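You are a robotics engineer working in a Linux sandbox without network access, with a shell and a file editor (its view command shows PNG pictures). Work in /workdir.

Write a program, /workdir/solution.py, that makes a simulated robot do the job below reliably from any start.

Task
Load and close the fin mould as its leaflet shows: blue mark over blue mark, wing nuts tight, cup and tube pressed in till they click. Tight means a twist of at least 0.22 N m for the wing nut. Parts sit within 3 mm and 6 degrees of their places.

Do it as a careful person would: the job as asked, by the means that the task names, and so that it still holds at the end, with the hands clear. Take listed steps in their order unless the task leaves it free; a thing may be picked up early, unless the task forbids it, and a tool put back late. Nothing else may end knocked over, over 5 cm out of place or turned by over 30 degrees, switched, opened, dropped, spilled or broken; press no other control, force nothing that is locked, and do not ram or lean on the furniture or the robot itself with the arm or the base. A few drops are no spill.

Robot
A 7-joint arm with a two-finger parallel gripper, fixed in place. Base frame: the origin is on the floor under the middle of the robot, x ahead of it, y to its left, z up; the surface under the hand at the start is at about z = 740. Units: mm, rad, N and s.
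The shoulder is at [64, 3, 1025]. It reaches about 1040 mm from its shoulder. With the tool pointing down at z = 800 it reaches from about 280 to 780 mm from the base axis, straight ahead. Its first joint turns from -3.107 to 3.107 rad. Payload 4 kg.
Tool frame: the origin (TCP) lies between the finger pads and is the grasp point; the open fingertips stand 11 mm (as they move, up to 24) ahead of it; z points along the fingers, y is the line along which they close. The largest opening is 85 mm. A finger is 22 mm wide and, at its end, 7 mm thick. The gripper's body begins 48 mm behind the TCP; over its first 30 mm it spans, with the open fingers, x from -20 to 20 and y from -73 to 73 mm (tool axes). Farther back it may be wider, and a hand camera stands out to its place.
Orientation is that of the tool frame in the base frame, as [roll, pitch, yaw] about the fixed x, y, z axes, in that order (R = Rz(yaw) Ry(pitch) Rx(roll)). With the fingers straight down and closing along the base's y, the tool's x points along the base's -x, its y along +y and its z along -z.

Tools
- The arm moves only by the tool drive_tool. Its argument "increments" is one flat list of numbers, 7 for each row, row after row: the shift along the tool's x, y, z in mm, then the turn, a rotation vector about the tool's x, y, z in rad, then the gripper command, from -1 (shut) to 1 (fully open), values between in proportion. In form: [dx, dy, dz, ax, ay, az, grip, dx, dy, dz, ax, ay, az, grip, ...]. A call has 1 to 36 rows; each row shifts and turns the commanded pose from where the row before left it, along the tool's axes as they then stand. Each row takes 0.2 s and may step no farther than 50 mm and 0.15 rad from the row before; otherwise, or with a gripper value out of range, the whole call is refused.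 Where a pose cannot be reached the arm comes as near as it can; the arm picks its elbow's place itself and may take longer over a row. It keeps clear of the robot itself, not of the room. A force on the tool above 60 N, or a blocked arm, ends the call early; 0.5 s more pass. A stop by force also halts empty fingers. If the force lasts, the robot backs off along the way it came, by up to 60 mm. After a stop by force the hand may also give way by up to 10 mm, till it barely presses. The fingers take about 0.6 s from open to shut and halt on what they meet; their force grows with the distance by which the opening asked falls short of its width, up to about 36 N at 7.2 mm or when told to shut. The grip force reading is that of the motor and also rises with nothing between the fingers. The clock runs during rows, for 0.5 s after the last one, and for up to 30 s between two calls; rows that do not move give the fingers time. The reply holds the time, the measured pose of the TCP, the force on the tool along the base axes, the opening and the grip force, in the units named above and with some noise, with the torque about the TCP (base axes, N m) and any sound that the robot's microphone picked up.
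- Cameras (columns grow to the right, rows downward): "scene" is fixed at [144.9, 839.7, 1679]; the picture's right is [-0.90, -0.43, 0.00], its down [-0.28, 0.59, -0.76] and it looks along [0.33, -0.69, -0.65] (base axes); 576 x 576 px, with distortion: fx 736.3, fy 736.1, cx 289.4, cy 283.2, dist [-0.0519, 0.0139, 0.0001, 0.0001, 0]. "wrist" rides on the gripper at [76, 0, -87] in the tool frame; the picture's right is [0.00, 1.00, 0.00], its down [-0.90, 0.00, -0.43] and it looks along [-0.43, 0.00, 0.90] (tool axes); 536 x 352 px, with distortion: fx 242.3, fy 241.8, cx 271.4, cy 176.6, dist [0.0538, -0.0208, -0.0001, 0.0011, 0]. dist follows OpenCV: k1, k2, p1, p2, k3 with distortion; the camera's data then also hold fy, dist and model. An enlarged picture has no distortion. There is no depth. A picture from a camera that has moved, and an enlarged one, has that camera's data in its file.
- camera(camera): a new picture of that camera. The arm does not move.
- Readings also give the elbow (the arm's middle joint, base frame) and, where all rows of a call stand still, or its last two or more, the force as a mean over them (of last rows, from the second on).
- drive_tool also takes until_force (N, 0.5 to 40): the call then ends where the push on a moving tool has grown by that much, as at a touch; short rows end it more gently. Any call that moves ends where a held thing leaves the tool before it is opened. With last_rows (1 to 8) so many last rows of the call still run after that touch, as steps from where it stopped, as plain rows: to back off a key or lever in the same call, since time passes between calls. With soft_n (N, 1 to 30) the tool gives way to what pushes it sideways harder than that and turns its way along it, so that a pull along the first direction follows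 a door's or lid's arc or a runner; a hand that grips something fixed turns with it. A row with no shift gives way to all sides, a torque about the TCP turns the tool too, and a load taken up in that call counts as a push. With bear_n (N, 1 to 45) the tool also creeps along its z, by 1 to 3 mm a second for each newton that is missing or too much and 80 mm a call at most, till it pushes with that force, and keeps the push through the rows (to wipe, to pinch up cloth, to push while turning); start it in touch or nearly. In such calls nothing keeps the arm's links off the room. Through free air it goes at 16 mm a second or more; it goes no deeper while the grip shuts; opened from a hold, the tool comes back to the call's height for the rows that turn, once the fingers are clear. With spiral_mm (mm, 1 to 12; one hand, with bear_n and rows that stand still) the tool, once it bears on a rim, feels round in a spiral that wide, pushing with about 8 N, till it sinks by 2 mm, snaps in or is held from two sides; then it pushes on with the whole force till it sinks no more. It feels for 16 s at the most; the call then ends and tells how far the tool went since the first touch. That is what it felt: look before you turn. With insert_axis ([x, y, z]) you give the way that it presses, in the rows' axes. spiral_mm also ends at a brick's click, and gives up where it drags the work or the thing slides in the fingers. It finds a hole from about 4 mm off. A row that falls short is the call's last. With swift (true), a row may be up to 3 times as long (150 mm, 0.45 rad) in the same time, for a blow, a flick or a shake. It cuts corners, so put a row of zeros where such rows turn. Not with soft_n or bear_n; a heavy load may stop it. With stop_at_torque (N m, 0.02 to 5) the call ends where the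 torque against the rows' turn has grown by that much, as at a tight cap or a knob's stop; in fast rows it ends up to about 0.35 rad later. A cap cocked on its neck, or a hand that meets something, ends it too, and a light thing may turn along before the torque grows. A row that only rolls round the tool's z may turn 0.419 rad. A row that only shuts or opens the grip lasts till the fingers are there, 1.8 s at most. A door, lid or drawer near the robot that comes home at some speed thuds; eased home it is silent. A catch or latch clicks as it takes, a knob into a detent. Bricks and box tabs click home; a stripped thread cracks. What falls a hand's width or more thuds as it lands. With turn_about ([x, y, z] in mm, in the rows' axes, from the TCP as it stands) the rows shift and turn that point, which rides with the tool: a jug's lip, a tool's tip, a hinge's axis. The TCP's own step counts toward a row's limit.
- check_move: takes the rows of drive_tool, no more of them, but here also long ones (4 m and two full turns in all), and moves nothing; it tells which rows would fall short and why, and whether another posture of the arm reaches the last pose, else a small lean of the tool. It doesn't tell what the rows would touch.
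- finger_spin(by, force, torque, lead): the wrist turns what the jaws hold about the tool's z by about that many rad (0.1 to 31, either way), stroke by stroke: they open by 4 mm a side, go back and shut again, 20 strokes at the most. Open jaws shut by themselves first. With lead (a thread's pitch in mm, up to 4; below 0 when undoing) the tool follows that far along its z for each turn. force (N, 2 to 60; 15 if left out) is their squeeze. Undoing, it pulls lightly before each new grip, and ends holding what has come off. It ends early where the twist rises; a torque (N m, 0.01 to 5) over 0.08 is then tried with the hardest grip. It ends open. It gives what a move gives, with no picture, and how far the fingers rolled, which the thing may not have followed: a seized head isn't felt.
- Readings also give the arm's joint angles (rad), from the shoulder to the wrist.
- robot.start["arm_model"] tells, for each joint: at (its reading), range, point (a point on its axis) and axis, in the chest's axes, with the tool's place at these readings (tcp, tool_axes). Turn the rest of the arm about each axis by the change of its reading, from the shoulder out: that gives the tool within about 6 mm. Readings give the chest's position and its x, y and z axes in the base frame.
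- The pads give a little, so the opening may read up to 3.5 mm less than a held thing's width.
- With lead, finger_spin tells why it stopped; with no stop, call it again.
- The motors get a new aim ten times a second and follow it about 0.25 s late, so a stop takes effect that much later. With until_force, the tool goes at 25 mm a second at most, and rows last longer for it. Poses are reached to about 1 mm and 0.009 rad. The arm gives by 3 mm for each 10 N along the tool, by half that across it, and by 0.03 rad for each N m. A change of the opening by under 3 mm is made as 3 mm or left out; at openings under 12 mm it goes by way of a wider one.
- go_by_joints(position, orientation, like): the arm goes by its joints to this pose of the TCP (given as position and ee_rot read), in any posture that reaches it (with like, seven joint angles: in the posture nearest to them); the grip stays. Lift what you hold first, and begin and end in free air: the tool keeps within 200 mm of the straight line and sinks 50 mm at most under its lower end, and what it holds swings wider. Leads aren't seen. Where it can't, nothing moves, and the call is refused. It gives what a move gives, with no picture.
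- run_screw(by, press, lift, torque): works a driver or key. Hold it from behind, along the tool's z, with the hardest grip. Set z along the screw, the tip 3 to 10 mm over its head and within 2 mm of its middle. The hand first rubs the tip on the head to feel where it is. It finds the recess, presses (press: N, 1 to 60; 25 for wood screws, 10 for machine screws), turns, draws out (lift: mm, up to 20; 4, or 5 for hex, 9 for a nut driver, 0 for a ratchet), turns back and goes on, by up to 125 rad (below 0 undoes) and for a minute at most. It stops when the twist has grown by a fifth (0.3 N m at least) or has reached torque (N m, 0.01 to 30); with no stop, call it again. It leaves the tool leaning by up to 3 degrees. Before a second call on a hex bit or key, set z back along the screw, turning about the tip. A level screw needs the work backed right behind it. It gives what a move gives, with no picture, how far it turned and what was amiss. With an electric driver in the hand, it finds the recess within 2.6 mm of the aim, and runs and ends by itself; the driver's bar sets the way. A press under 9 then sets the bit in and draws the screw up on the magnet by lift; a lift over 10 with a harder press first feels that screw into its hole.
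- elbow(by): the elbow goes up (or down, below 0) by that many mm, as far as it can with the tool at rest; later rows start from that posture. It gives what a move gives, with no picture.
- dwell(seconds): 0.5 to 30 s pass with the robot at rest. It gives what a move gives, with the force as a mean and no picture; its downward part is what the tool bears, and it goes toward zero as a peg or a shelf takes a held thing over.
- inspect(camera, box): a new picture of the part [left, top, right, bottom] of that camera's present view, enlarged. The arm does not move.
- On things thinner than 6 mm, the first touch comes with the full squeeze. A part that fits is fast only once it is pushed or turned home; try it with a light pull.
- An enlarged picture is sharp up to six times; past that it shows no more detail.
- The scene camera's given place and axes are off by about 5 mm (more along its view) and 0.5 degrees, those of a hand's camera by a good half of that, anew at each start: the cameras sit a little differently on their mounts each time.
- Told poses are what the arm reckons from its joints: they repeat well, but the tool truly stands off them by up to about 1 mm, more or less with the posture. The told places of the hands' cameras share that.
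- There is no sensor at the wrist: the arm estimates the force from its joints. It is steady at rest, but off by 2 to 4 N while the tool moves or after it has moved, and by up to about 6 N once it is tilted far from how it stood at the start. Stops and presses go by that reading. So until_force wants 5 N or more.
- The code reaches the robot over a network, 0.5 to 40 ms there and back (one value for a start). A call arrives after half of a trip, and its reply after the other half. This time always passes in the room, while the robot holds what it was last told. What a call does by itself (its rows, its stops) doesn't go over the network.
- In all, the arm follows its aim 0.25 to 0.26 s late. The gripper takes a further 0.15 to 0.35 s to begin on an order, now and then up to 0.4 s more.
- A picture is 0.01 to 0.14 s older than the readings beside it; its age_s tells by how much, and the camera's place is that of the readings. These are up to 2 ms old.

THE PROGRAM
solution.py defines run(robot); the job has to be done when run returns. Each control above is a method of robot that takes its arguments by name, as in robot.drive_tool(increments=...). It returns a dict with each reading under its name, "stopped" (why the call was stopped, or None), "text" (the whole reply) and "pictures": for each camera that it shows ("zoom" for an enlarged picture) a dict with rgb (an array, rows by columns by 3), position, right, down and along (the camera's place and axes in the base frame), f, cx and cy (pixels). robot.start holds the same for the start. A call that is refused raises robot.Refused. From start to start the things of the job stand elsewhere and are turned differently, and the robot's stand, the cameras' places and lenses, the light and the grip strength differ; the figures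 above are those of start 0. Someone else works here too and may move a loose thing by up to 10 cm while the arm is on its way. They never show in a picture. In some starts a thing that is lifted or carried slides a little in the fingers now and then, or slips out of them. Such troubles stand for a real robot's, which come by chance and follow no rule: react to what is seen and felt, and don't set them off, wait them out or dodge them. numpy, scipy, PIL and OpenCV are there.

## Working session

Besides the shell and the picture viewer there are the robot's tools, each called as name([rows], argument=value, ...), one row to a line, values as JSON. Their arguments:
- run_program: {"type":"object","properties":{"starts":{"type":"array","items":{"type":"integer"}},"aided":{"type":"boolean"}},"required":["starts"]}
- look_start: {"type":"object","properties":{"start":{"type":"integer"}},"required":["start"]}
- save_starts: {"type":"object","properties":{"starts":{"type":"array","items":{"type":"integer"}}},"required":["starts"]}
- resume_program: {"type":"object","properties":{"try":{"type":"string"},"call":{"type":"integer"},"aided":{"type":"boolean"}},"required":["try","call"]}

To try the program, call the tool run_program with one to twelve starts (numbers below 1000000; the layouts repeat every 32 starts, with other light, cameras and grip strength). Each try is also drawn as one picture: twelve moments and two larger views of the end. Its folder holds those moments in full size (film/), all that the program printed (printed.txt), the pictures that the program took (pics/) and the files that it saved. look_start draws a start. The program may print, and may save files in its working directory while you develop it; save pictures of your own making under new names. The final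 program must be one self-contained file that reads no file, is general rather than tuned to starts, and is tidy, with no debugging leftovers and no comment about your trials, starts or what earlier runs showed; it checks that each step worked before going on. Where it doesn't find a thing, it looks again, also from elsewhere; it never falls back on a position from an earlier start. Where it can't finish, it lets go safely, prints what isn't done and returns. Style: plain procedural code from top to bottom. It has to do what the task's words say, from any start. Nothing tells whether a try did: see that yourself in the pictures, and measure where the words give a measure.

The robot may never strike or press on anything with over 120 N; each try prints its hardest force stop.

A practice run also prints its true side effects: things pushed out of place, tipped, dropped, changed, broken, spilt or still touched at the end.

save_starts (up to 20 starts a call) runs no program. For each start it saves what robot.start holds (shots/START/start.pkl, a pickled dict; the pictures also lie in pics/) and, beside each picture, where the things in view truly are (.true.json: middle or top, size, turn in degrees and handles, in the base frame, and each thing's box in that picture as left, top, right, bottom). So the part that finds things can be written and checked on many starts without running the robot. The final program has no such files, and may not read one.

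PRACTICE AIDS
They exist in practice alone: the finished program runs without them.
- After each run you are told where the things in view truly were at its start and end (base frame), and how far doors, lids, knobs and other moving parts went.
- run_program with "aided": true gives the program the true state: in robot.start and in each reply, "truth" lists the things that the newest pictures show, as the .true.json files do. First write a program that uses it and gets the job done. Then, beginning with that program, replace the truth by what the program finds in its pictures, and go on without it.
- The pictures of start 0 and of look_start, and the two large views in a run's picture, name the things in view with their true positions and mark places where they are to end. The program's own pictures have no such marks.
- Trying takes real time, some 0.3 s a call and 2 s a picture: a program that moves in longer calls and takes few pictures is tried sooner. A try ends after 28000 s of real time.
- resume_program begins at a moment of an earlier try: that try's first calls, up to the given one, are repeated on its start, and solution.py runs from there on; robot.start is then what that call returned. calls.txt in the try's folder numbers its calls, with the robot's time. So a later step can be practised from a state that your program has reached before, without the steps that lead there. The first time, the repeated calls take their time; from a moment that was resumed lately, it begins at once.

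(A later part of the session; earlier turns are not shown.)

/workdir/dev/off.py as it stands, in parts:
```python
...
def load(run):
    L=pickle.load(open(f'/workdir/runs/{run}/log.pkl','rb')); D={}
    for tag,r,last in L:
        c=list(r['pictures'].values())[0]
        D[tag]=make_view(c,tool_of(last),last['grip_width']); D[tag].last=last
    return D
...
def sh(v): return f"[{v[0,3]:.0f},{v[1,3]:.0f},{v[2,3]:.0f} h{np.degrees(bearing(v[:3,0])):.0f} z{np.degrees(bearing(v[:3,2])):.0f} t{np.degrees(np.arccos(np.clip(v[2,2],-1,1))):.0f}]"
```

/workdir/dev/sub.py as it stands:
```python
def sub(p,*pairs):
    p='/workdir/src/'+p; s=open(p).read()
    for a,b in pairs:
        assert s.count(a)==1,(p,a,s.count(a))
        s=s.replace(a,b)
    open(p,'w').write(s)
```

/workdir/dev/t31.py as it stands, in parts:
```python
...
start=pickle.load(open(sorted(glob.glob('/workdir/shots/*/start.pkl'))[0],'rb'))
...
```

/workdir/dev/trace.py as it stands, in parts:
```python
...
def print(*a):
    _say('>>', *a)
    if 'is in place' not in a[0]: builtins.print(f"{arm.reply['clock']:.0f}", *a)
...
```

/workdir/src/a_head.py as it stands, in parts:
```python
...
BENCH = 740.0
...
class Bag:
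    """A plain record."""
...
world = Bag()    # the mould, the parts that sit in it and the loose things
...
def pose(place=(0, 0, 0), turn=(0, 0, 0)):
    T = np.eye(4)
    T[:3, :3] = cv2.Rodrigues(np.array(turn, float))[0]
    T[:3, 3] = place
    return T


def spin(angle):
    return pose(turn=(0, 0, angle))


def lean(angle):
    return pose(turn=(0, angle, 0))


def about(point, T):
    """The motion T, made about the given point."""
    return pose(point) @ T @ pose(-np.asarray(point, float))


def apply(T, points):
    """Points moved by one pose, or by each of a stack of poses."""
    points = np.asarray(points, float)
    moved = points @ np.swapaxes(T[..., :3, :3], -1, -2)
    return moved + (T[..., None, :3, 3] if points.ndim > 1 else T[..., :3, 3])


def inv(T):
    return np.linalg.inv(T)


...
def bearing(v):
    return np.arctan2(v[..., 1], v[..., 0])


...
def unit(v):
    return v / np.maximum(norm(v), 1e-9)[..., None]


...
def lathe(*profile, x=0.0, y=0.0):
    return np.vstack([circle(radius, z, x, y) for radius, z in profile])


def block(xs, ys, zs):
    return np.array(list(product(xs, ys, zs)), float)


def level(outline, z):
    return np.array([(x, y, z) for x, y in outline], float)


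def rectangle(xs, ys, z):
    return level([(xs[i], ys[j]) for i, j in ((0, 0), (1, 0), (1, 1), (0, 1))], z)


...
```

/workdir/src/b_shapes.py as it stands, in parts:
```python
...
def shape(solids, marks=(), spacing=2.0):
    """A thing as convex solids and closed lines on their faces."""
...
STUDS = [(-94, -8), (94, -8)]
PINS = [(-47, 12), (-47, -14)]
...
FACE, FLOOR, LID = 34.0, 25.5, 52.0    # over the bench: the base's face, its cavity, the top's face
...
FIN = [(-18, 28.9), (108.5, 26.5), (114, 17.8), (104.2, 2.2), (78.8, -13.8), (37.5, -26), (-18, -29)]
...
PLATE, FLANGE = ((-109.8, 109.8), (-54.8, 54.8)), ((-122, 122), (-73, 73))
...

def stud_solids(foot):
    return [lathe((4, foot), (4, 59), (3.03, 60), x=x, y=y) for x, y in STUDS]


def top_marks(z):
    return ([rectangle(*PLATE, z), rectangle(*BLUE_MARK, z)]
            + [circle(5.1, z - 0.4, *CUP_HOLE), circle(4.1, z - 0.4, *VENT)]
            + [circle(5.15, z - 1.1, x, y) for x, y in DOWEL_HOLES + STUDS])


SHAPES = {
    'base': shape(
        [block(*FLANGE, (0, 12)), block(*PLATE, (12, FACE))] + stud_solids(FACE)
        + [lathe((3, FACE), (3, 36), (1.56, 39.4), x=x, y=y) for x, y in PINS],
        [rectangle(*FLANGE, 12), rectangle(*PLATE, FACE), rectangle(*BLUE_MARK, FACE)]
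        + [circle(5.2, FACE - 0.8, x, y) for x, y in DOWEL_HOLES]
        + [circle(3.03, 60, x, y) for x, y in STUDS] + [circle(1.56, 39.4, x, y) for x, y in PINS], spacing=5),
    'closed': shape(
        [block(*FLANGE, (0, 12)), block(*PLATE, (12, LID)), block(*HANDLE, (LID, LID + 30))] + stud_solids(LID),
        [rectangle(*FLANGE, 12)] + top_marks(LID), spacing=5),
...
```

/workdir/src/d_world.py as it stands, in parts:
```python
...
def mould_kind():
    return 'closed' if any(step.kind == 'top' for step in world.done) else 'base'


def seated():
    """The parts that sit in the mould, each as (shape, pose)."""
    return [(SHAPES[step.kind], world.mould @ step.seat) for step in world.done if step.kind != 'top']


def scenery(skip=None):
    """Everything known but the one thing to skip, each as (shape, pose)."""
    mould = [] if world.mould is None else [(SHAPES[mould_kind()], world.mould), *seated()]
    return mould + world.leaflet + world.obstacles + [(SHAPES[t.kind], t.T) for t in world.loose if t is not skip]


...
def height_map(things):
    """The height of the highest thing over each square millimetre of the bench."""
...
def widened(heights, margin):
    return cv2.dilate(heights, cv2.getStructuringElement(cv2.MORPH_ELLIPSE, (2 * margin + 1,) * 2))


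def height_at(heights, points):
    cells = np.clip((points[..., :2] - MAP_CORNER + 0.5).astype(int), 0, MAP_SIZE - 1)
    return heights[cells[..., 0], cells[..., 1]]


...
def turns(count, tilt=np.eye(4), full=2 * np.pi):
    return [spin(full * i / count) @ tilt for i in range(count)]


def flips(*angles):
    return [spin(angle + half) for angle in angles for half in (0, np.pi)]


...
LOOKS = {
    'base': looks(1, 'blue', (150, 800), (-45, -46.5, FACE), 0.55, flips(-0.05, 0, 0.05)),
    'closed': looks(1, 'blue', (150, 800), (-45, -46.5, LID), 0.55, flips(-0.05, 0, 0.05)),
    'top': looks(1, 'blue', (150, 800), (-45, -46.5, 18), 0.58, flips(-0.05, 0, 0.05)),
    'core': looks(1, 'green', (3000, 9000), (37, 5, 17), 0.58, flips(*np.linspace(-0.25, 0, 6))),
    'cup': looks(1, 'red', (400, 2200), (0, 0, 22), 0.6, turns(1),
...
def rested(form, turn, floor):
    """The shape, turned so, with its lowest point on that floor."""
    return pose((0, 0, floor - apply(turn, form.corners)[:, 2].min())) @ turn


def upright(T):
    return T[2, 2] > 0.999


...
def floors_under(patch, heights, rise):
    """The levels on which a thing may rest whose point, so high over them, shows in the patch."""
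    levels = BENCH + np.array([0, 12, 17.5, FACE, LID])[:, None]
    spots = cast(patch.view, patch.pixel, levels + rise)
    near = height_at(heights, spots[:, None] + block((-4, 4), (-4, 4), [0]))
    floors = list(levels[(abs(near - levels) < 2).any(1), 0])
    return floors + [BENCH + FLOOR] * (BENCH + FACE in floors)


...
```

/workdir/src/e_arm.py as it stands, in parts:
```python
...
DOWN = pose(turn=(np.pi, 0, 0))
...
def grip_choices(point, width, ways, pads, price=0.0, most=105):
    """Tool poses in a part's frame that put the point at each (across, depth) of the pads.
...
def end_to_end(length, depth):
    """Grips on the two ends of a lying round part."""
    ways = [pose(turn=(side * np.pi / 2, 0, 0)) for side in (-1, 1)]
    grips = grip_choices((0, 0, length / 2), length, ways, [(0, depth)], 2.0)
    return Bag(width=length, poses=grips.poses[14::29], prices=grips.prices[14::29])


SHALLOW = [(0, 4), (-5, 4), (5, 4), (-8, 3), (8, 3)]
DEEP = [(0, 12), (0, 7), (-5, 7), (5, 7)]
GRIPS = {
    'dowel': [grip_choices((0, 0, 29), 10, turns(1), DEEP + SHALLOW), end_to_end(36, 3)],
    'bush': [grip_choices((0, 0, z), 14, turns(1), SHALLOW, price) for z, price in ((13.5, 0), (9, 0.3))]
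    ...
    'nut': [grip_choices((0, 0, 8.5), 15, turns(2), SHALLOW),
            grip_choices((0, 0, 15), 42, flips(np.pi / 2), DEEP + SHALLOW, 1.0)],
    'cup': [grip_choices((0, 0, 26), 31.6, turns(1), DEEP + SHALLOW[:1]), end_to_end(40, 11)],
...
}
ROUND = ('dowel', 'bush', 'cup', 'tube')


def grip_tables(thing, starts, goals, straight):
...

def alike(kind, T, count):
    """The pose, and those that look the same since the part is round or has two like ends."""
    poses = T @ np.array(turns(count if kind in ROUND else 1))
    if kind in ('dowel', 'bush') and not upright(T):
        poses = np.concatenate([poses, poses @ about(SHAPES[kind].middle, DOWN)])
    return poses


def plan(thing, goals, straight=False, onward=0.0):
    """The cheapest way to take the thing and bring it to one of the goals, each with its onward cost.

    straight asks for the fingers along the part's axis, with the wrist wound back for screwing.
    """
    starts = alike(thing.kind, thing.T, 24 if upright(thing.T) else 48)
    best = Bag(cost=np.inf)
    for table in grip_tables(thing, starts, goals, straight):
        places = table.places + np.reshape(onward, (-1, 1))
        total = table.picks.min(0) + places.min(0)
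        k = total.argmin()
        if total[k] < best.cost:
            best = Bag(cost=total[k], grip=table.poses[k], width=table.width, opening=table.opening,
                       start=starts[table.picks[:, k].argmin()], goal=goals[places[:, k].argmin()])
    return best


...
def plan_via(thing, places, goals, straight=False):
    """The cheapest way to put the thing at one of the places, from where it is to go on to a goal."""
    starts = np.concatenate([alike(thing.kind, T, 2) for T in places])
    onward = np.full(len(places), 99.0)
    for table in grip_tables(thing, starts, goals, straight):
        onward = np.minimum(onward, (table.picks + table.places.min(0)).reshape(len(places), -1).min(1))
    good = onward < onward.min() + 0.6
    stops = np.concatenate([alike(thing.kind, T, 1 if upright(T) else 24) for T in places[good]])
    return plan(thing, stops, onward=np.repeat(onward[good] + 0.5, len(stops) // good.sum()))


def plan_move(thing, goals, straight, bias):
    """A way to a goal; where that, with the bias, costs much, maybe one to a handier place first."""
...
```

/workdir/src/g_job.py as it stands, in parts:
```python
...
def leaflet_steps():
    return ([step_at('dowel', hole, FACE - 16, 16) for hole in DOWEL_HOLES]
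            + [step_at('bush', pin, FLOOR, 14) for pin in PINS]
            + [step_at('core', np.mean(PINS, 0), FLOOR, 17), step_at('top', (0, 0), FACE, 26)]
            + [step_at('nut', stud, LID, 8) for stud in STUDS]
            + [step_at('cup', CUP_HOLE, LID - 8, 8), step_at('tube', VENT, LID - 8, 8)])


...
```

```bash
cd /workdir && cat > dev/t36.py <<'E'
import sys; A=sys.argv; sys.argv=A[:1]
exec(open('/workdir/dev/t31.py').read())
# planner test for fallen parts: t36.py kind n
kind=A[1]; rng=np.random.default_rng(int(A[3]) if len(A)>3 else 0); form=SHAPES[kind]; steps=leaflet_steps()
def tl(T): return f'{np.degrees(np.arccos(-T[2,2]))*np.sign(T[2,0]+1e-9):.0f}'
for n in range(int(A[2])):
    run=['019_start4','019_start5','019_start6','019_start7','019_start8','019_start10'][n%6]
    st=pickle.load(open(f'/workdir/runs/{run}/surveys.pkl','rb'))[1]
    k=rng.choice([i for i,s in enumerate(steps) if s.kind==kind]); step=steps[k]
    world.mould=st['mould']; world.done=steps[:k]; world.leaflet=[]; world.obstacles=[]
    gone={s.kind for s in steps[:k+1]}; world.loose=[Bag(kind=a,T=T) for a,T in st['loose'] if a not in gone]
    H=widened(height_map(scenery()),int(form.radius)+3)
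    while True:
        p=np.array([rng.uniform(380,740),rng.uniform(-300,300),BENCH])
        if height_at(H,p)<=BENCH: break
    way=LOOKS[kind].lying[rng.integers(len(LOOKS[kind].lying))]; T=rested(form,spin(rng.uniform(0,6.28))@way,BENCH); T=pose((p-apply(T,form.middle))*(1,1,0))@T
    thing=Bag(kind=kind,T=T); world.loose.append(thing); line=f'{run[4:]:8}{sh(T)}'; t=time.time()
    goals=world.mould@step.seat@np.array(turns(24))
    for moves in range(4):
        try: w=plan_move(thing,goals,kind=='nut',-moves)
        except Trouble as e: line+=' NOWAY'; break
        pad=apply(inv(w.grip),(0,0,0))
        line+=f' | c{w.cost:.1f} w{w.width} tilt {tl(w.start@w.grip)}>{tl(w.goal@w.grip)}'+(' done' if w.direct else ' via'+('-up' if upright(w.goal) else ''))
        if w.direct: break
        thing.T=w.goal
    print(line,f'{time.time()-t:.0f}s',flush=True)
E
(python3 dev/t36.py dowel 12 0 > /tmp/o0 & python3 dev/t36.py tube 10 1 > /tmp/o1; wait; cat /tmp/o0 /tmp/o1)
```

```text
start4  [691,60,745 h12 z12 t90] | c4.3 w10 tilt 0>0 via | c4.1 w10 tilt -30>60 via-up | c-1.9 w10 tilt 0>-0 done 16s
start5  [583,-104,745 h-118 z-118 t90] | c4.2 w10 tilt -30>60 via-up | c-0.9 w10 tilt 0>-0 done 7s
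start6  [744,126,745 h-126 z-126 t90] | c4.3 w10 tilt 0>0 via | c4.1 w10 tilt -30>60 via-up | c-1.9 w10 tilt 0>-0 done 16s
start7  [489,-26,745 h80 z80 t90] | c4.1 w10 tilt -30>60 via-up | c-0.9 w10 tilt 0>-0 done 7s
start8  [511,-81,745 h120 z120 t90] | c4.3 w10 tilt -30>60 via-up | c-0.9 w10 tilt 0>0 done 10s
start10 [587,-243,745 h-20 z-20 t90] | c4.2 w10 tilt 0>0 via | c4.2 w10 tilt -30>60 via-up | c-1.9 w10 tilt 0>-0 done 15s
start4  [419,-94,745 h-166 z-166 t90] | c4.1 w10 tilt -30>60 via-up | c-0.8 w10 tilt 0>-0 done 7s
start5  [415,-66,745 h151 z151 t90] | c4.1 w10 tilt -30>60 via-up | c-0.9 w10 tilt 0>-0 done 7s
start6  [595,-104,745 h-108 z-108 t90] | c4.2 w10 tilt -30>60 via-up | c-0.9 w10 tilt 0>-0 done 8s
start7  [696,-40,745 h13 z13 t90] | c4.2 w10 tilt 0>0 via | c4.0 w10 tilt -30>60 via-up | c-1.9 w10 tilt 0>-0 done 15s
start8  [529,55,745 h78 z78 t90] | c5.4 w10 tilt 0>0 via | c4.2 w10 tilt -30>60 via-up | c-1.9 w10 tilt 0>0 done 17s
start10 [659,116,745 h145 z145 t90] | c5.3 w10 tilt 0>0 via | c4.1 w10 tilt -30>60 via-up | c-1.9 w10 tilt 0>-0 done 16s
start4  [540,274,746 h-9 z-9 t90] | c4.0 w13 tilt 0>0 via | c2.4 w13 tilt -45>45 done 20s
start5  [468,-41,746 h-12 z-12 t90] | c3.3 w13 tilt -38>53 done 16s
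start6  [377,131,746 h59 z59 t90] | c4.4 w13 tilt -45>45 done 19s
start7  [521,-209,746 h-25 z-25 t90] | c4.1 w13 tilt 0>0 via | c2.4 w13 tilt -45>45 done 21s
start8  [458,-167,746 h101 z101 t90] | c3.8 w13 tilt -38>53 done 19s
start10 [561,313,746 h-104 z-104 t90] | c3.9 w13 tilt 30>-60 done 19s
start4  [619,13,746 h28 z28 t90] | c4.1 w13 tilt 0>0 via | c2.4 w13 tilt -45>45 done 20s
start5  [397,70,746 h9 z9 t90] | c3.3 w13 tilt -38>53 done 17s
start6  [577,259,746 h-20 z-20 t90] | c4.1 w13 tilt 0>0 via | c2.6 w13 tilt -45>45 done 19s
start7  [558,-241,746 h-119 z-119 t90] | c3.4 w13 tilt -45>45 done 21s
```

```bash
cd /workdir && python3 - <<'E'
exec(open('/workdir/dev/sub.py').read())
sub('b_shapes.py',
('''def top_marks(z):''','''def cavity_walls():
    """The base above the cavity's floor, as the piece beyond each side of the cavity."""
    plate = rectangle(*PLATE, 0)[:, :2].astype(np.float32)
    rim = np.array(FIN) + np.mean(PINS, 0)
    walls = []
    for a, b in zip(rim, np.roll(rim, -1, 0)):
        way = 300 * unit(b - a)
        beyond = np.float32([a - way, b + way, b + way + way[::-1] * (-1, 1), a - way + way[::-1] * (-1, 1)])
        outline = cv2.intersectConvexConvex(plate, beyond)[1][:, 0]
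        walls.append(np.vstack([level(outline, FLOOR - 1), level(outline, FACE)]))
    return walls


def top_marks(z):'''),
('''def stud_solids(foot):
    return [lathe((4, foot), (4, 59), (3.03, 60), x=x, y=y) for x, y in STUDS]
''','''def stud_solids(foot):
    return [lathe((4, foot), (4, 59), (3.03, 60), x=x, y=y) for x, y in STUDS]


def pin_solids(foot):
    return [lathe((3, foot), (3, 36), (1.56, 39.4), x=x, y=y) for x, y in PINS]
'''),
("""        [block(*FLANGE, (0, 12)), block(*PLATE, (12, FACE))] + stud_solids(FACE)
        + [lathe((3, FACE), (3, 36), (1.56, 39.4), x=x, y=y) for x, y in PINS],
""","""        [block(*FLANGE, (0, 12)), block(*PLATE, (12, FACE))] + stud_solids(FACE) + pin_solids(FACE),
"""),
("""    'closed': shape(
""","""    'hollow': shape(
        [block(*FLANGE, (0, 12)), block(*PLATE, (12, FLOOR))] + cavity_walls() + stud_solids(FACE) + pin_solids(FLOOR)),
    'closed': shape(
"""))
sub('d_world.py',
("    mould = [] if world.mould is None else [(SHAPES[mould_kind()], world.mould), *seated()]\n",
 "    body = SHAPES['closed' if mould_kind() == 'closed' else 'hollow']\n    mould = [] if world.mould is None else [(body, world.mould), *seated()]\n"),
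("""    levels = BENCH + np.array([0, 12, 17.5, FACE, LID])[:, None]
""","""    levels = BENCH + np.array([0, 12, 17.5, FLOOR, FACE, LID])[:, None]
"""),
("""    floors = list(levels[(abs(near - levels) < 2).any(1), 0])
    return floors + [BENCH + FLOOR] * (BENCH + FACE in floors)
""","""    return levels[(abs(near - levels) < 2).any(1), 0]
"""))
sub('e_arm.py',
("""    grips = grip_choices((0, 0, length / 2), length, ways, [(0, depth)], 2.0)
    return Bag(width=length, poses=grips.poses[14::29], prices=grips.prices[14::29])
""","""    return grip_choices((0, 0, length / 2), length, ways, [(across, depth) for across in (0, -9.5, 9.5)], 2.0, 0)
"""),
('''def alike(kind, T, count):
    """The pose, and those that look the same since the part is round or has two like ends."""
    poses = T @ np.array(turns(count if kind in ROUND else 1))
    if kind in ('dowel', 'bush') and not upright(T):
        poses = np.concatenate([poses, poses @ about(SHAPES[kind].middle, DOWN)])
    return poses
''','''def alike(kind, T, count):
    """The pose, and those that look the same since the part is round or has two like ends."""
    if kind not in ROUND:
        return T[None]
    if abs(T[2, 2]) > 0.98:
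        poses = T @ np.array(turns(count))
    else:
        poses = T @ spin(bearing(T[2, :3])) @ np.array(turns(4))
    if kind in ('dowel', 'bush') and not upright(T):
        poses = np.concatenate([poses, poses @ about(SHAPES[kind].middle, DOWN)])
    return poses
'''),
("alike(thing.kind, thing.T, 24 if upright(thing.T) else 48)","alike(thing.kind, thing.T, 24)"),
("[alike(thing.kind, T, 1 if upright(T) else 24) for T in places[good]]","[alike(thing.kind, T, 1) for T in places[good]]"),
("SHALLOW = [(0, 4), (-5, 4), (5, 4), (-8, 3), (8, 3)]","SHALLOW = [(0, 4), (-5, 4), (5, 4), (-8, 3), (8, 3)]\nCORNER = [(-8.5, 2.3), (8.5, 2.3)]"),
("10, turns(1), DEEP + SHALLOW), end_to_end(36, 3)]","10, turns(1), DEEP + SHALLOW + CORNER), end_to_end(36, 3)]"))
E
sed -i "s/T=rested(form,spin(rng.uniform(0,6.28))@way,BENCH)/T=rested(form,spin(rng.uniform(0,6.28))@way@pose(turn=rng.normal(0,.008,3))@spin(rng.uniform(0,6)*(kind in ROUND)),BENCH+rng.normal(0,.3))/" dev/t36.py
(python3 dev/t36.py dowel 8 0 > /tmp/o0;python3 dev/t36.py bush 6 0 >> /tmp/o0 ) & (python3 dev/t36.py nut 8 1 > /tmp/o1;python3 dev/t36.py cup 6 1 >> /tmp/o1); wait; cat /tmp/o0 /tmp/o1
```

```text
start4  [691,60,744 h61 z13 t89] | c4.7 w10 tilt 1>-1 via | c3.8 w10 tilt -44>45 via-up | c-1.9 w10 tilt 0>-0 done 19s
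start5  [470,-49,745 h-81 z10 t90] | c4.2 w10 tilt -30>60 via-up | c-0.9 w10 tilt 0>-0 done 9s
start6  [720,99,745 h-46 z45 t90] | c4.1 w10 tilt 0>-0 via | c4.0 w10 tilt -45>45 via-up | c-1.9 w10 tilt 0>-0 done 20s
start7  [588,-89,746 h-6 z-97 t90] | c3.9 w10 tilt -45>45 via-up | c-0.8 w10 tilt 0>-0 done 9s
start8  [393,-114,745 h155 z64 t90] | c4.1 w10 tilt -45>45 via-up | c-0.9 w10 tilt 0>0 done 9s
start10 [516,-219,745 h-17 z-104 t90] | c3.9 w10 tilt 60>-30 done 9s
start4  [737,287,745 h-174 z-84 t91] | c4.1 w10 tilt -46>45 via-up | c-0.9 w10 tilt 0>-0 done 10s
start5  [654,256,745 h-103 z171 t90] | c3.8 w10 tilt -45>45 via-up | c-0.9 w10 tilt 0>-0 done 9s
start4  [700,63,746 h56 z8 t89] | c4.6 w14 tilt 1>-1 via | c4.6 w14 tilt -1>-1 via | c4.6 w14 tilt -1>-1 via | c4.6 w14 tilt -1>-1 via 13s
start5  [480,-48,747 h-81 z10 t90] | c4.9 w14 tilt 0>-0 via | c4.9 w14 tilt -0>0 via | c4.9 w14 tilt -7>-8 via | c4.9 w14 tilt -8>-8 via 13s
start6  [727,106,747 h-51 z40 t90] | c4.6 w14 tilt 0>0 via | c4.7 w14 tilt 0>0 via | c4.7 w14 tilt 0>0 via | c4.7 w14 tilt 0>0 via 16s
start7  [719,-77,747 h-21 z-110 t91] NOWAY 3s
start8  [400,-107,747 h175 z84 t90] | c5.0 w14 tilt 0>0 via | c4.8 w14 tilt 0>0 via | c4.8 w14 tilt 0>0 via | c4.8 w14 tilt 0>0 via 15s
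start10 [460,263,747 h-108 z162 t90] | c7.6 w17 tilt 0>0 via | c4.7 w14 tilt 0>0 via | c4.7 w14 tilt 0>0 via | c4.7 w14 tilt 0>0 via 15s
start4  [719,-222,752 h162 z72 t118] NOWAY 1s
start5  [490,170,752 h109 z19 t118] NOWAY 1s
start6  [490,-10,752 h-98 z172 t117] NOWAY 1s
start7  [609,157,752 h-154 z116 t118] NOWAY 1s
start8  [557,-0,751 h136 z46 t118] NOWAY 1s
start10 [456,-257,752 h-127 z143 t118] NOWAY 1s
start4  [644,209,752 h-34 z-123 t118] NOWAY 1s
start5  [585,-279,752 h47 z-43 t118] NOWAY 1s
start4  [545,267,754 h116 z11 t78] | c2.5 w31.6 tilt -18>60 done 0s
start5  [371,157,754 h100 z-16 t77] | c1.7 w31.6 tilt -40>37 done 0s
start6  [525,-198,756 h-1 z90 t91] | c3.0 w31.6 tilt 46>-45 done 0s
start7  [558,-123,754 h-123 z-32 t78] | c2.6 w31.6 tilt -26>52 done 0s
start8  [727,-266,765 h148 z-150 t103] | c3.4 w31.6 tilt -51>52 done 5s
start10 [435,172,756 h-174 z96 t90] | c2.4 w31.6 tilt -45>45 done 0s
```

```bash
cd /workdir && python3 - <<'E'
exec(open('/workdir/dev/sub.py').read())
sub('e_arm.py',
("grip_choices((0, 0, 15), 42, flips(np.pi / 2), DEEP + SHALLOW, 1.0)]","grip_choices((0, 0, 15), 42, flips(np.pi / 2), DEEP + SHALLOW + CORNER, 1.0, 165)]"),
("""ROUND = ('dowel', 'bush', 'cup', 'tube')
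""","""ROUND = ('dowel', 'bush', 'cup', 'tube')
SELF_RIGHTING = {'bush': [lean(-0.35), lean(0.35)], 'nut': [pose(turn=(side * 0.6, 0, 0)) for side in (-1, 1)]}
"""),
("""    stops = np.concatenate([alike(thing.kind, T, 1) for T in places[good]])
    return plan(thing, stops, onward=np.repeat(onward[good] + 0.5, len(stops) // good.sum()))
""","""    stops = [alike(thing.kind, T, 1) for T in places[good]]
    if thing.kind in SELF_RIGHTING and upright(places[0]) and not upright(thing.T):
        stops = [[rested(SHAPES[thing.kind], T @ tilt, BENCH) for tilt in SELF_RIGHTING[thing.kind]]
                 for T in places[good]]
    return plan(thing, np.concatenate(stops), onward=np.repeat(onward[good] + 0.5, len(stops[0])))
"""))
E
sed -i "s/        thing.T=w.goal/        thing.T=w.goal if w.goal[2,2]<.65 else rested(form,about(w.goal[:3,3],pose(turn=swing(w.goal[:3,2],UP)))@w.goal,BENCH)/" dev/t36.py
(python3 dev/t36.py bush 8 0 > /tmp/o0 ) & (python3 dev/t36.py nut 8 1 > /tmp/o1); wait; cat /tmp/o0 /tmp/o1
```

```text
start4  [700,63,746 h56 z8 t89] | c4.4 w14 tilt -7>62 via | c0.4 w14 tilt 0>-0 done 5s
start5  [480,-48,747 h-81 z10 t90] | c4.6 w14 tilt -7>62 via | c0.5 w14 tilt 0>-0 done 4s
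start6  [727,106,747 h-51 z40 t90] | c4.6 w14 tilt 0>0 via | c4.3 w14 tilt -37>32 via | c-0.6 w14 tilt 0>-0 done 13s
start7  [719,-77,747 h-21 z-110 t91] NOWAY 6s
start8  [400,-107,747 h175 z84 t90] | c4.4 w14 tilt -45>25 via | c0.4 w14 tilt 0>0 done 5s
start10 [460,263,747 h-108 z162 t90] | c7.6 w17 tilt 0>0 via | c4.4 w14 tilt -37>32 via | c-0.6 w14 tilt 0>-0 done 12s
start4  [742,277,747 h151 z-119 t91] | c4.4 w14 tilt -38>32 via | c0.4 w14 tilt 0>-0 done 7s
start5  [644,256,747 h-113 z161 t90] | c4.1 w14 tilt -30>40 via | c0.4 w14 tilt 0>-0 done 5s
start4  [719,-222,752 h162 z72 t118] | c8.4 w42 tilt -28>56 via | c0.4 w15 tilt 0>-0 done 2s
start5  [490,170,752 h109 z19 t118] | c6.5 w42 tilt -36>48 via | c0.4 w15 tilt 0>0 done 1s
start6  [490,-10,752 h-98 z172 t117] | c7.4 w42 tilt -27>56 via | c0.4 w15 tilt 0>-0 done 1s
start7  [609,157,752 h-154 z116 t118] NOWAY 3s
start8  [557,-0,751 h136 z46 t118] | c6.6 w42 tilt -28>56 via | c0.4 w15 tilt 0>0 done 2s
start10 [456,-257,752 h-127 z143 t118] | c6.5 w42 tilt -36>48 via | c0.4 w15 tilt 0>-0 done 1s
start4  [644,209,752 h-34 z-123 t118] | c6.5 w42 tilt -35>48 via | c0.5 w15 tilt 0>-0 done 2s
start5  [585,-279,752 h47 z-43 t118] NOWAY 1s
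```

```bash
cd /workdir && wc -l src/*.py && cat build.sh && cat src/a_head.py src/b_shapes.py
```

```text
  120 src/a_head.py
  105 src/b_shapes.py
  179 src/c_fit.py
  218 src/d_world.py
  346 src/e_arm.py
  140 src/f_look.py
  395 src/g_job.py
 1503 total
#!/bin/bash
# ./build.sh            -> solution.py from src/*.py
# ./build.sh dev/x.py   -> the same with dev files appended
cd /workdir && cat src/*.py "$@" > solution.py && python3 -m py_compile solution.py && wc -l solution.py
"""Load and close the fin mould: dowels, bushes, core, top, wing nuts, cup, tube.

Lengths are in mm, angles in rad. A pose is a 4 x 4 matrix in the base frame.
A part's own frame has its origin under its foot and z upward as it sits in the mould.
"""
from functools import lru_cache
from itertools import product

import cv2
import numpy as np
from scipy.spatial import ConvexHull
from scipy.spatial.transform import Rotation

BENCH = 740.0
UP = np.array([0.0, 0.0, 1.0])


class Bag:
    """A plain record."""

    def __init__(self, **fields):
        vars(self).update(fields)


class Trouble(Exception):
    """A step did not work; it may be tried again."""


arm = Bag()      # the robot, its last reading, the grip command and what it holds
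lens = Bag()     # the correction of the hand camera's mount and focal length
world = Bag()    # the mould, the parts that sit in it and the loose things


# ---------------------------------------------------------------- geometry

def pose(place=(0, 0, 0), turn=(0, 0, 0)):
    T = np.eye(4)
    T[:3, :3] = cv2.Rodrigues(np.array(turn, float))[0]
    T[:3, 3] = place
    return T


def spin(angle):
    return pose(turn=(0, 0, angle))


def lean(angle):
    return pose(turn=(0, angle, 0))


def about(point, T):
    """The motion T, made about the given point."""
    return pose(point) @ T @ pose(-np.asarray(point, float))


def apply(T, points):
    """Points moved by one pose, or by each of a stack of poses."""
    points = np.asarray(points, float)
    moved = points @ np.swapaxes(T[..., :3, :3], -1, -2)
    return moved + (T[..., None, :3, 3] if points.ndim > 1 else T[..., :3, 3])


def inv(T):
    return np.linalg.inv(T)


def turn_of(T):
    return Rotation.from_matrix(T[:3, :3]).as_rotvec()


def bearing(v):
    return np.arctan2(v[..., 1], v[..., 0])


def wrap(angle):
    return (angle + np.pi) % (2 * np.pi) - np.pi


def norm(v):
    return np.linalg.norm(v, axis=-1)


def unit(v):
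    return v / np.maximum(norm(v), 1e-9)[..., None]


def round_about(count):
    return np.arange(count) * 2 * np.pi / count


def circle(radius, z, x=0.0, y=0.0):
    a = round_about(32)
    return np.stack([x + radius * np.cos(a), y + radius * np.sin(a), np.full(32, float(z))], 1)


def lathe(*profile, x=0.0, y=0.0):
    return np.vstack([circle(radius, z, x, y) for radius, z in profile])


def block(xs, ys, zs):
    return np.array(list(product(xs, ys, zs)), float)


def level(outline, z):
    return np.array([(x, y, z) for x, y in outline], float)


def rectangle(xs, ys, z):
    return level([(xs[i], ys[j]) for i, j in ((0, 0), (1, 0), (1, 1), (0, 1))], z)


def along(corners, spacing):
    """Evenly spaced points on a closed polygon, and its direction at each."""
    sides = np.roll(corners, -1, 0) - corners
    ends = np.cumsum(norm(sides))
    count = max(20, int(ends[-1] / spacing))
    s = (np.arange(count) + 0.5) * ends[-1] / count
    i = np.searchsorted(ends, s)
    way = unit(sides[i])
    return corners[i] + sides[i] - way * (ends[i] - s)[:, None], way


# ---------------------------------------------------------------- shapes

def shape(solids, marks=(), spacing=2.0):
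    """A thing as convex solids and closed lines on their faces."""
    corners = np.vstack(solids)
    planes = [np.unique(ConvexHull(solid).equations.round(4), axis=0) for solid in solids]
    middle = (corners.min(0) + corners.max(0)) / 2
    return Bag(solids=solids, marks=[along(mark, spacing) for mark in marks], planes=planes,
               spacing=spacing, corners=corners, middle=middle, radius=norm(corners - middle).max())


DOWEL_HOLES = [(-90, 36), (90, 36)]
STUDS = [(-94, -8), (94, -8)]
PINS = [(-47, 12), (-47, -14)]
CUP_HOLE = (-50, -8)
VENT = (52, 13)
FACE, FLOOR, LID = 34.0, 25.5, 52.0    # over the bench: the base's face, its cavity, the top's face
BLUE_MARK = (-60, -30), (-52, -41)
FIN = [(-18, 28.9), (108.5, 26.5), (114, 17.8), (104.2, 2.2), (78.8, -13.8), (37.5, -26), (-18, -29)]
WING = [(7, 2.5), (15.6, 7), (21.1, 14.8), (19.6, 21.2), (14.8, 21.5), (7, 11)]
PLATE, FLANGE = ((-109.8, 109.8), (-54.8, 54.8)), ((-122, 122), (-73, 73))
HANDLE = (-23.5, 29.2), (-9, 9)


def stud_solids(foot):
    return [lathe((4, foot), (4, 59), (3.03, 60), x=x, y=y) for x, y in STUDS]


def pin_solids(foot):
    return [lathe((3, foot), (3, 36), (1.56, 39.4), x=x, y=y) for x, y in PINS]


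def cavity_walls():
    """The base above the cavity's floor, as the piece beyond each side of the cavity."""
    plate = rectangle(*PLATE, 0)[:, :2].astype(np.float32)
    rim = np.array(FIN) + np.mean(PINS, 0)
    walls = []
    for a, b in zip(rim, np.roll(rim, -1, 0)):
        way = 300 * unit(b - a)
        beyond = np.float32([a - way, b + way, b + way + way[::-1] * (-1, 1), a - way + way[::-1] * (-1, 1)])
        outline = cv2.intersectConvexConvex(plate, beyond)[1][:, 0]
        walls.append(np.vstack([level(outline, FLOOR - 1), level(outline, FACE)]))
    return walls


def top_marks(z):
    return ([rectangle(*PLATE, z), rectangle(*BLUE_MARK, z)]
            + [circle(5.1, z - 0.4, *CUP_HOLE), circle(4.1, z - 0.4, *VENT)]
            + [circle(5.15, z - 1.1, x, y) for x, y in DOWEL_HOLES + STUDS])


SHAPES = {
    'base': shape(
        [block(*FLANGE, (0, 12)), block(*PLATE, (12, FACE))] + stud_solids(FACE) + pin_solids(FACE),
        [rectangle(*FLANGE, 12), rectangle(*PLATE, FACE), rectangle(*BLUE_MARK, FACE)]
        + [circle(5.2, FACE - 0.8, x, y) for x, y in DOWEL_HOLES]
        + [circle(3.03, 60, x, y) for x, y in STUDS] + [circle(1.56, 39.4, x, y) for x, y in PINS], spacing=5),
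    'hollow': shape(
        [block(*FLANGE, (0, 12)), block(*PLATE, (12, FLOOR))] + cavity_walls() + stud_solids(FACE) + pin_solids(FLOOR)),
    'closed': shape(
        [block(*FLANGE, (0, 12)), block(*PLATE, (12, LID)), block(*HANDLE, (LID, LID + 30))] + stud_solids(LID),
        [rectangle(*FLANGE, 12)] + top_marks(LID), spacing=5),
    'top': shape([block(*PLATE, (0, 18)), block(*HANDLE, (18, 48))], top_marks(18), spacing=5),
    'core': shape(
        [np.vstack([level(FIN, 0), level(FIN, 17)])],
        [circle(7.5, z, 0, y) for y in (-13, 13) for z in (0.9, 16.1)], spacing=4),
    'dowel': shape(
        [lathe((3.55, 0), (5, 4), (5, 32), (3.55, 36))], [circle(3.55, 0), circle(3.55, 36)], spacing=2.5),
    'bush': shape(
        [lathe((6.95, 0.4), (6.95, 16.6))], [circle(r, z) for r in (4.15, 6.5) for z in (0, 17)]),
    'nut': shape(
        [lathe((11.5, 0), (11.5, 2.6)), lathe((7.5, 2.6), (7.5, 10.8))]
        + [np.array([(side * x, y, z) for x, z in WING for y in (-1.5, 1.5)]) for side in (-1, 1)],
        [circle(4.8, 11), circle(7.1, 11), circle(4.8, 0)]),
    'cup': shape(
        [lathe((15.2, 8), (16, 8.8), (16, 39.7), (15.7, 40)), lathe((4.4, 0), (4.85, 0.5), (4.85, 8))],
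        [circle(13.7, 40), circle(3, 0)]),
    'tube': shape(
        [lathe((6.5, 8), (6.5, 49.5), (6, 50)), lathe((3.4, 0), (3.85, 0.5), (3.85, 8))],
        [circle(3.95, 50)], spacing=2.5),
    'block': shape(
        [block((-98, 98), (-24, 24), (0, 18))], [circle(5.5, 17.5, x) for x in (-73, -28, 74)], spacing=5),
}


def tip(width):
    """How far the fingertips stand ahead of the TCP at this opening."""
    return np.sqrt(57.15 ** 2 - (width / 2 - 5.5) ** 2) - 32.5


def hand_boxes(width):
    """The hand in the tool frame as boxes: fingers first, then its body, camera and wrist."""
    y, z = width / 2, tip(width)
    finger = [((-11, 11), (y, y + 7), (z - 38, z)),
              ((-8, 8), (y + 7, y + 14.5), (z - 38, z - 2)),
              ((-14, 14), (y + 7, y + 23), (z - 38, z - 22)),
              ((-19, 19), (min(y, 12), y + 32), (z - 65, z - 38))]
    other = [(xs, (-ys[1], -ys[0]), zs) for xs, ys, zs in finger]
    wide = max(y + 32, 64)
    return finger + other + [
        ((-20, 20), (-wide, wide), (-85, -48)), ((-38, 38), (-45, 45), (-140, -72)),
        ((-46, 46), (-46, 46), (-360, -140)), ((63, 101), (-14, 14), (-118, -81)),
        ((40, 90), (-48, 48), (-170, -135)), ((-66, -38), (-20, 20), (-150, -95))]
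```

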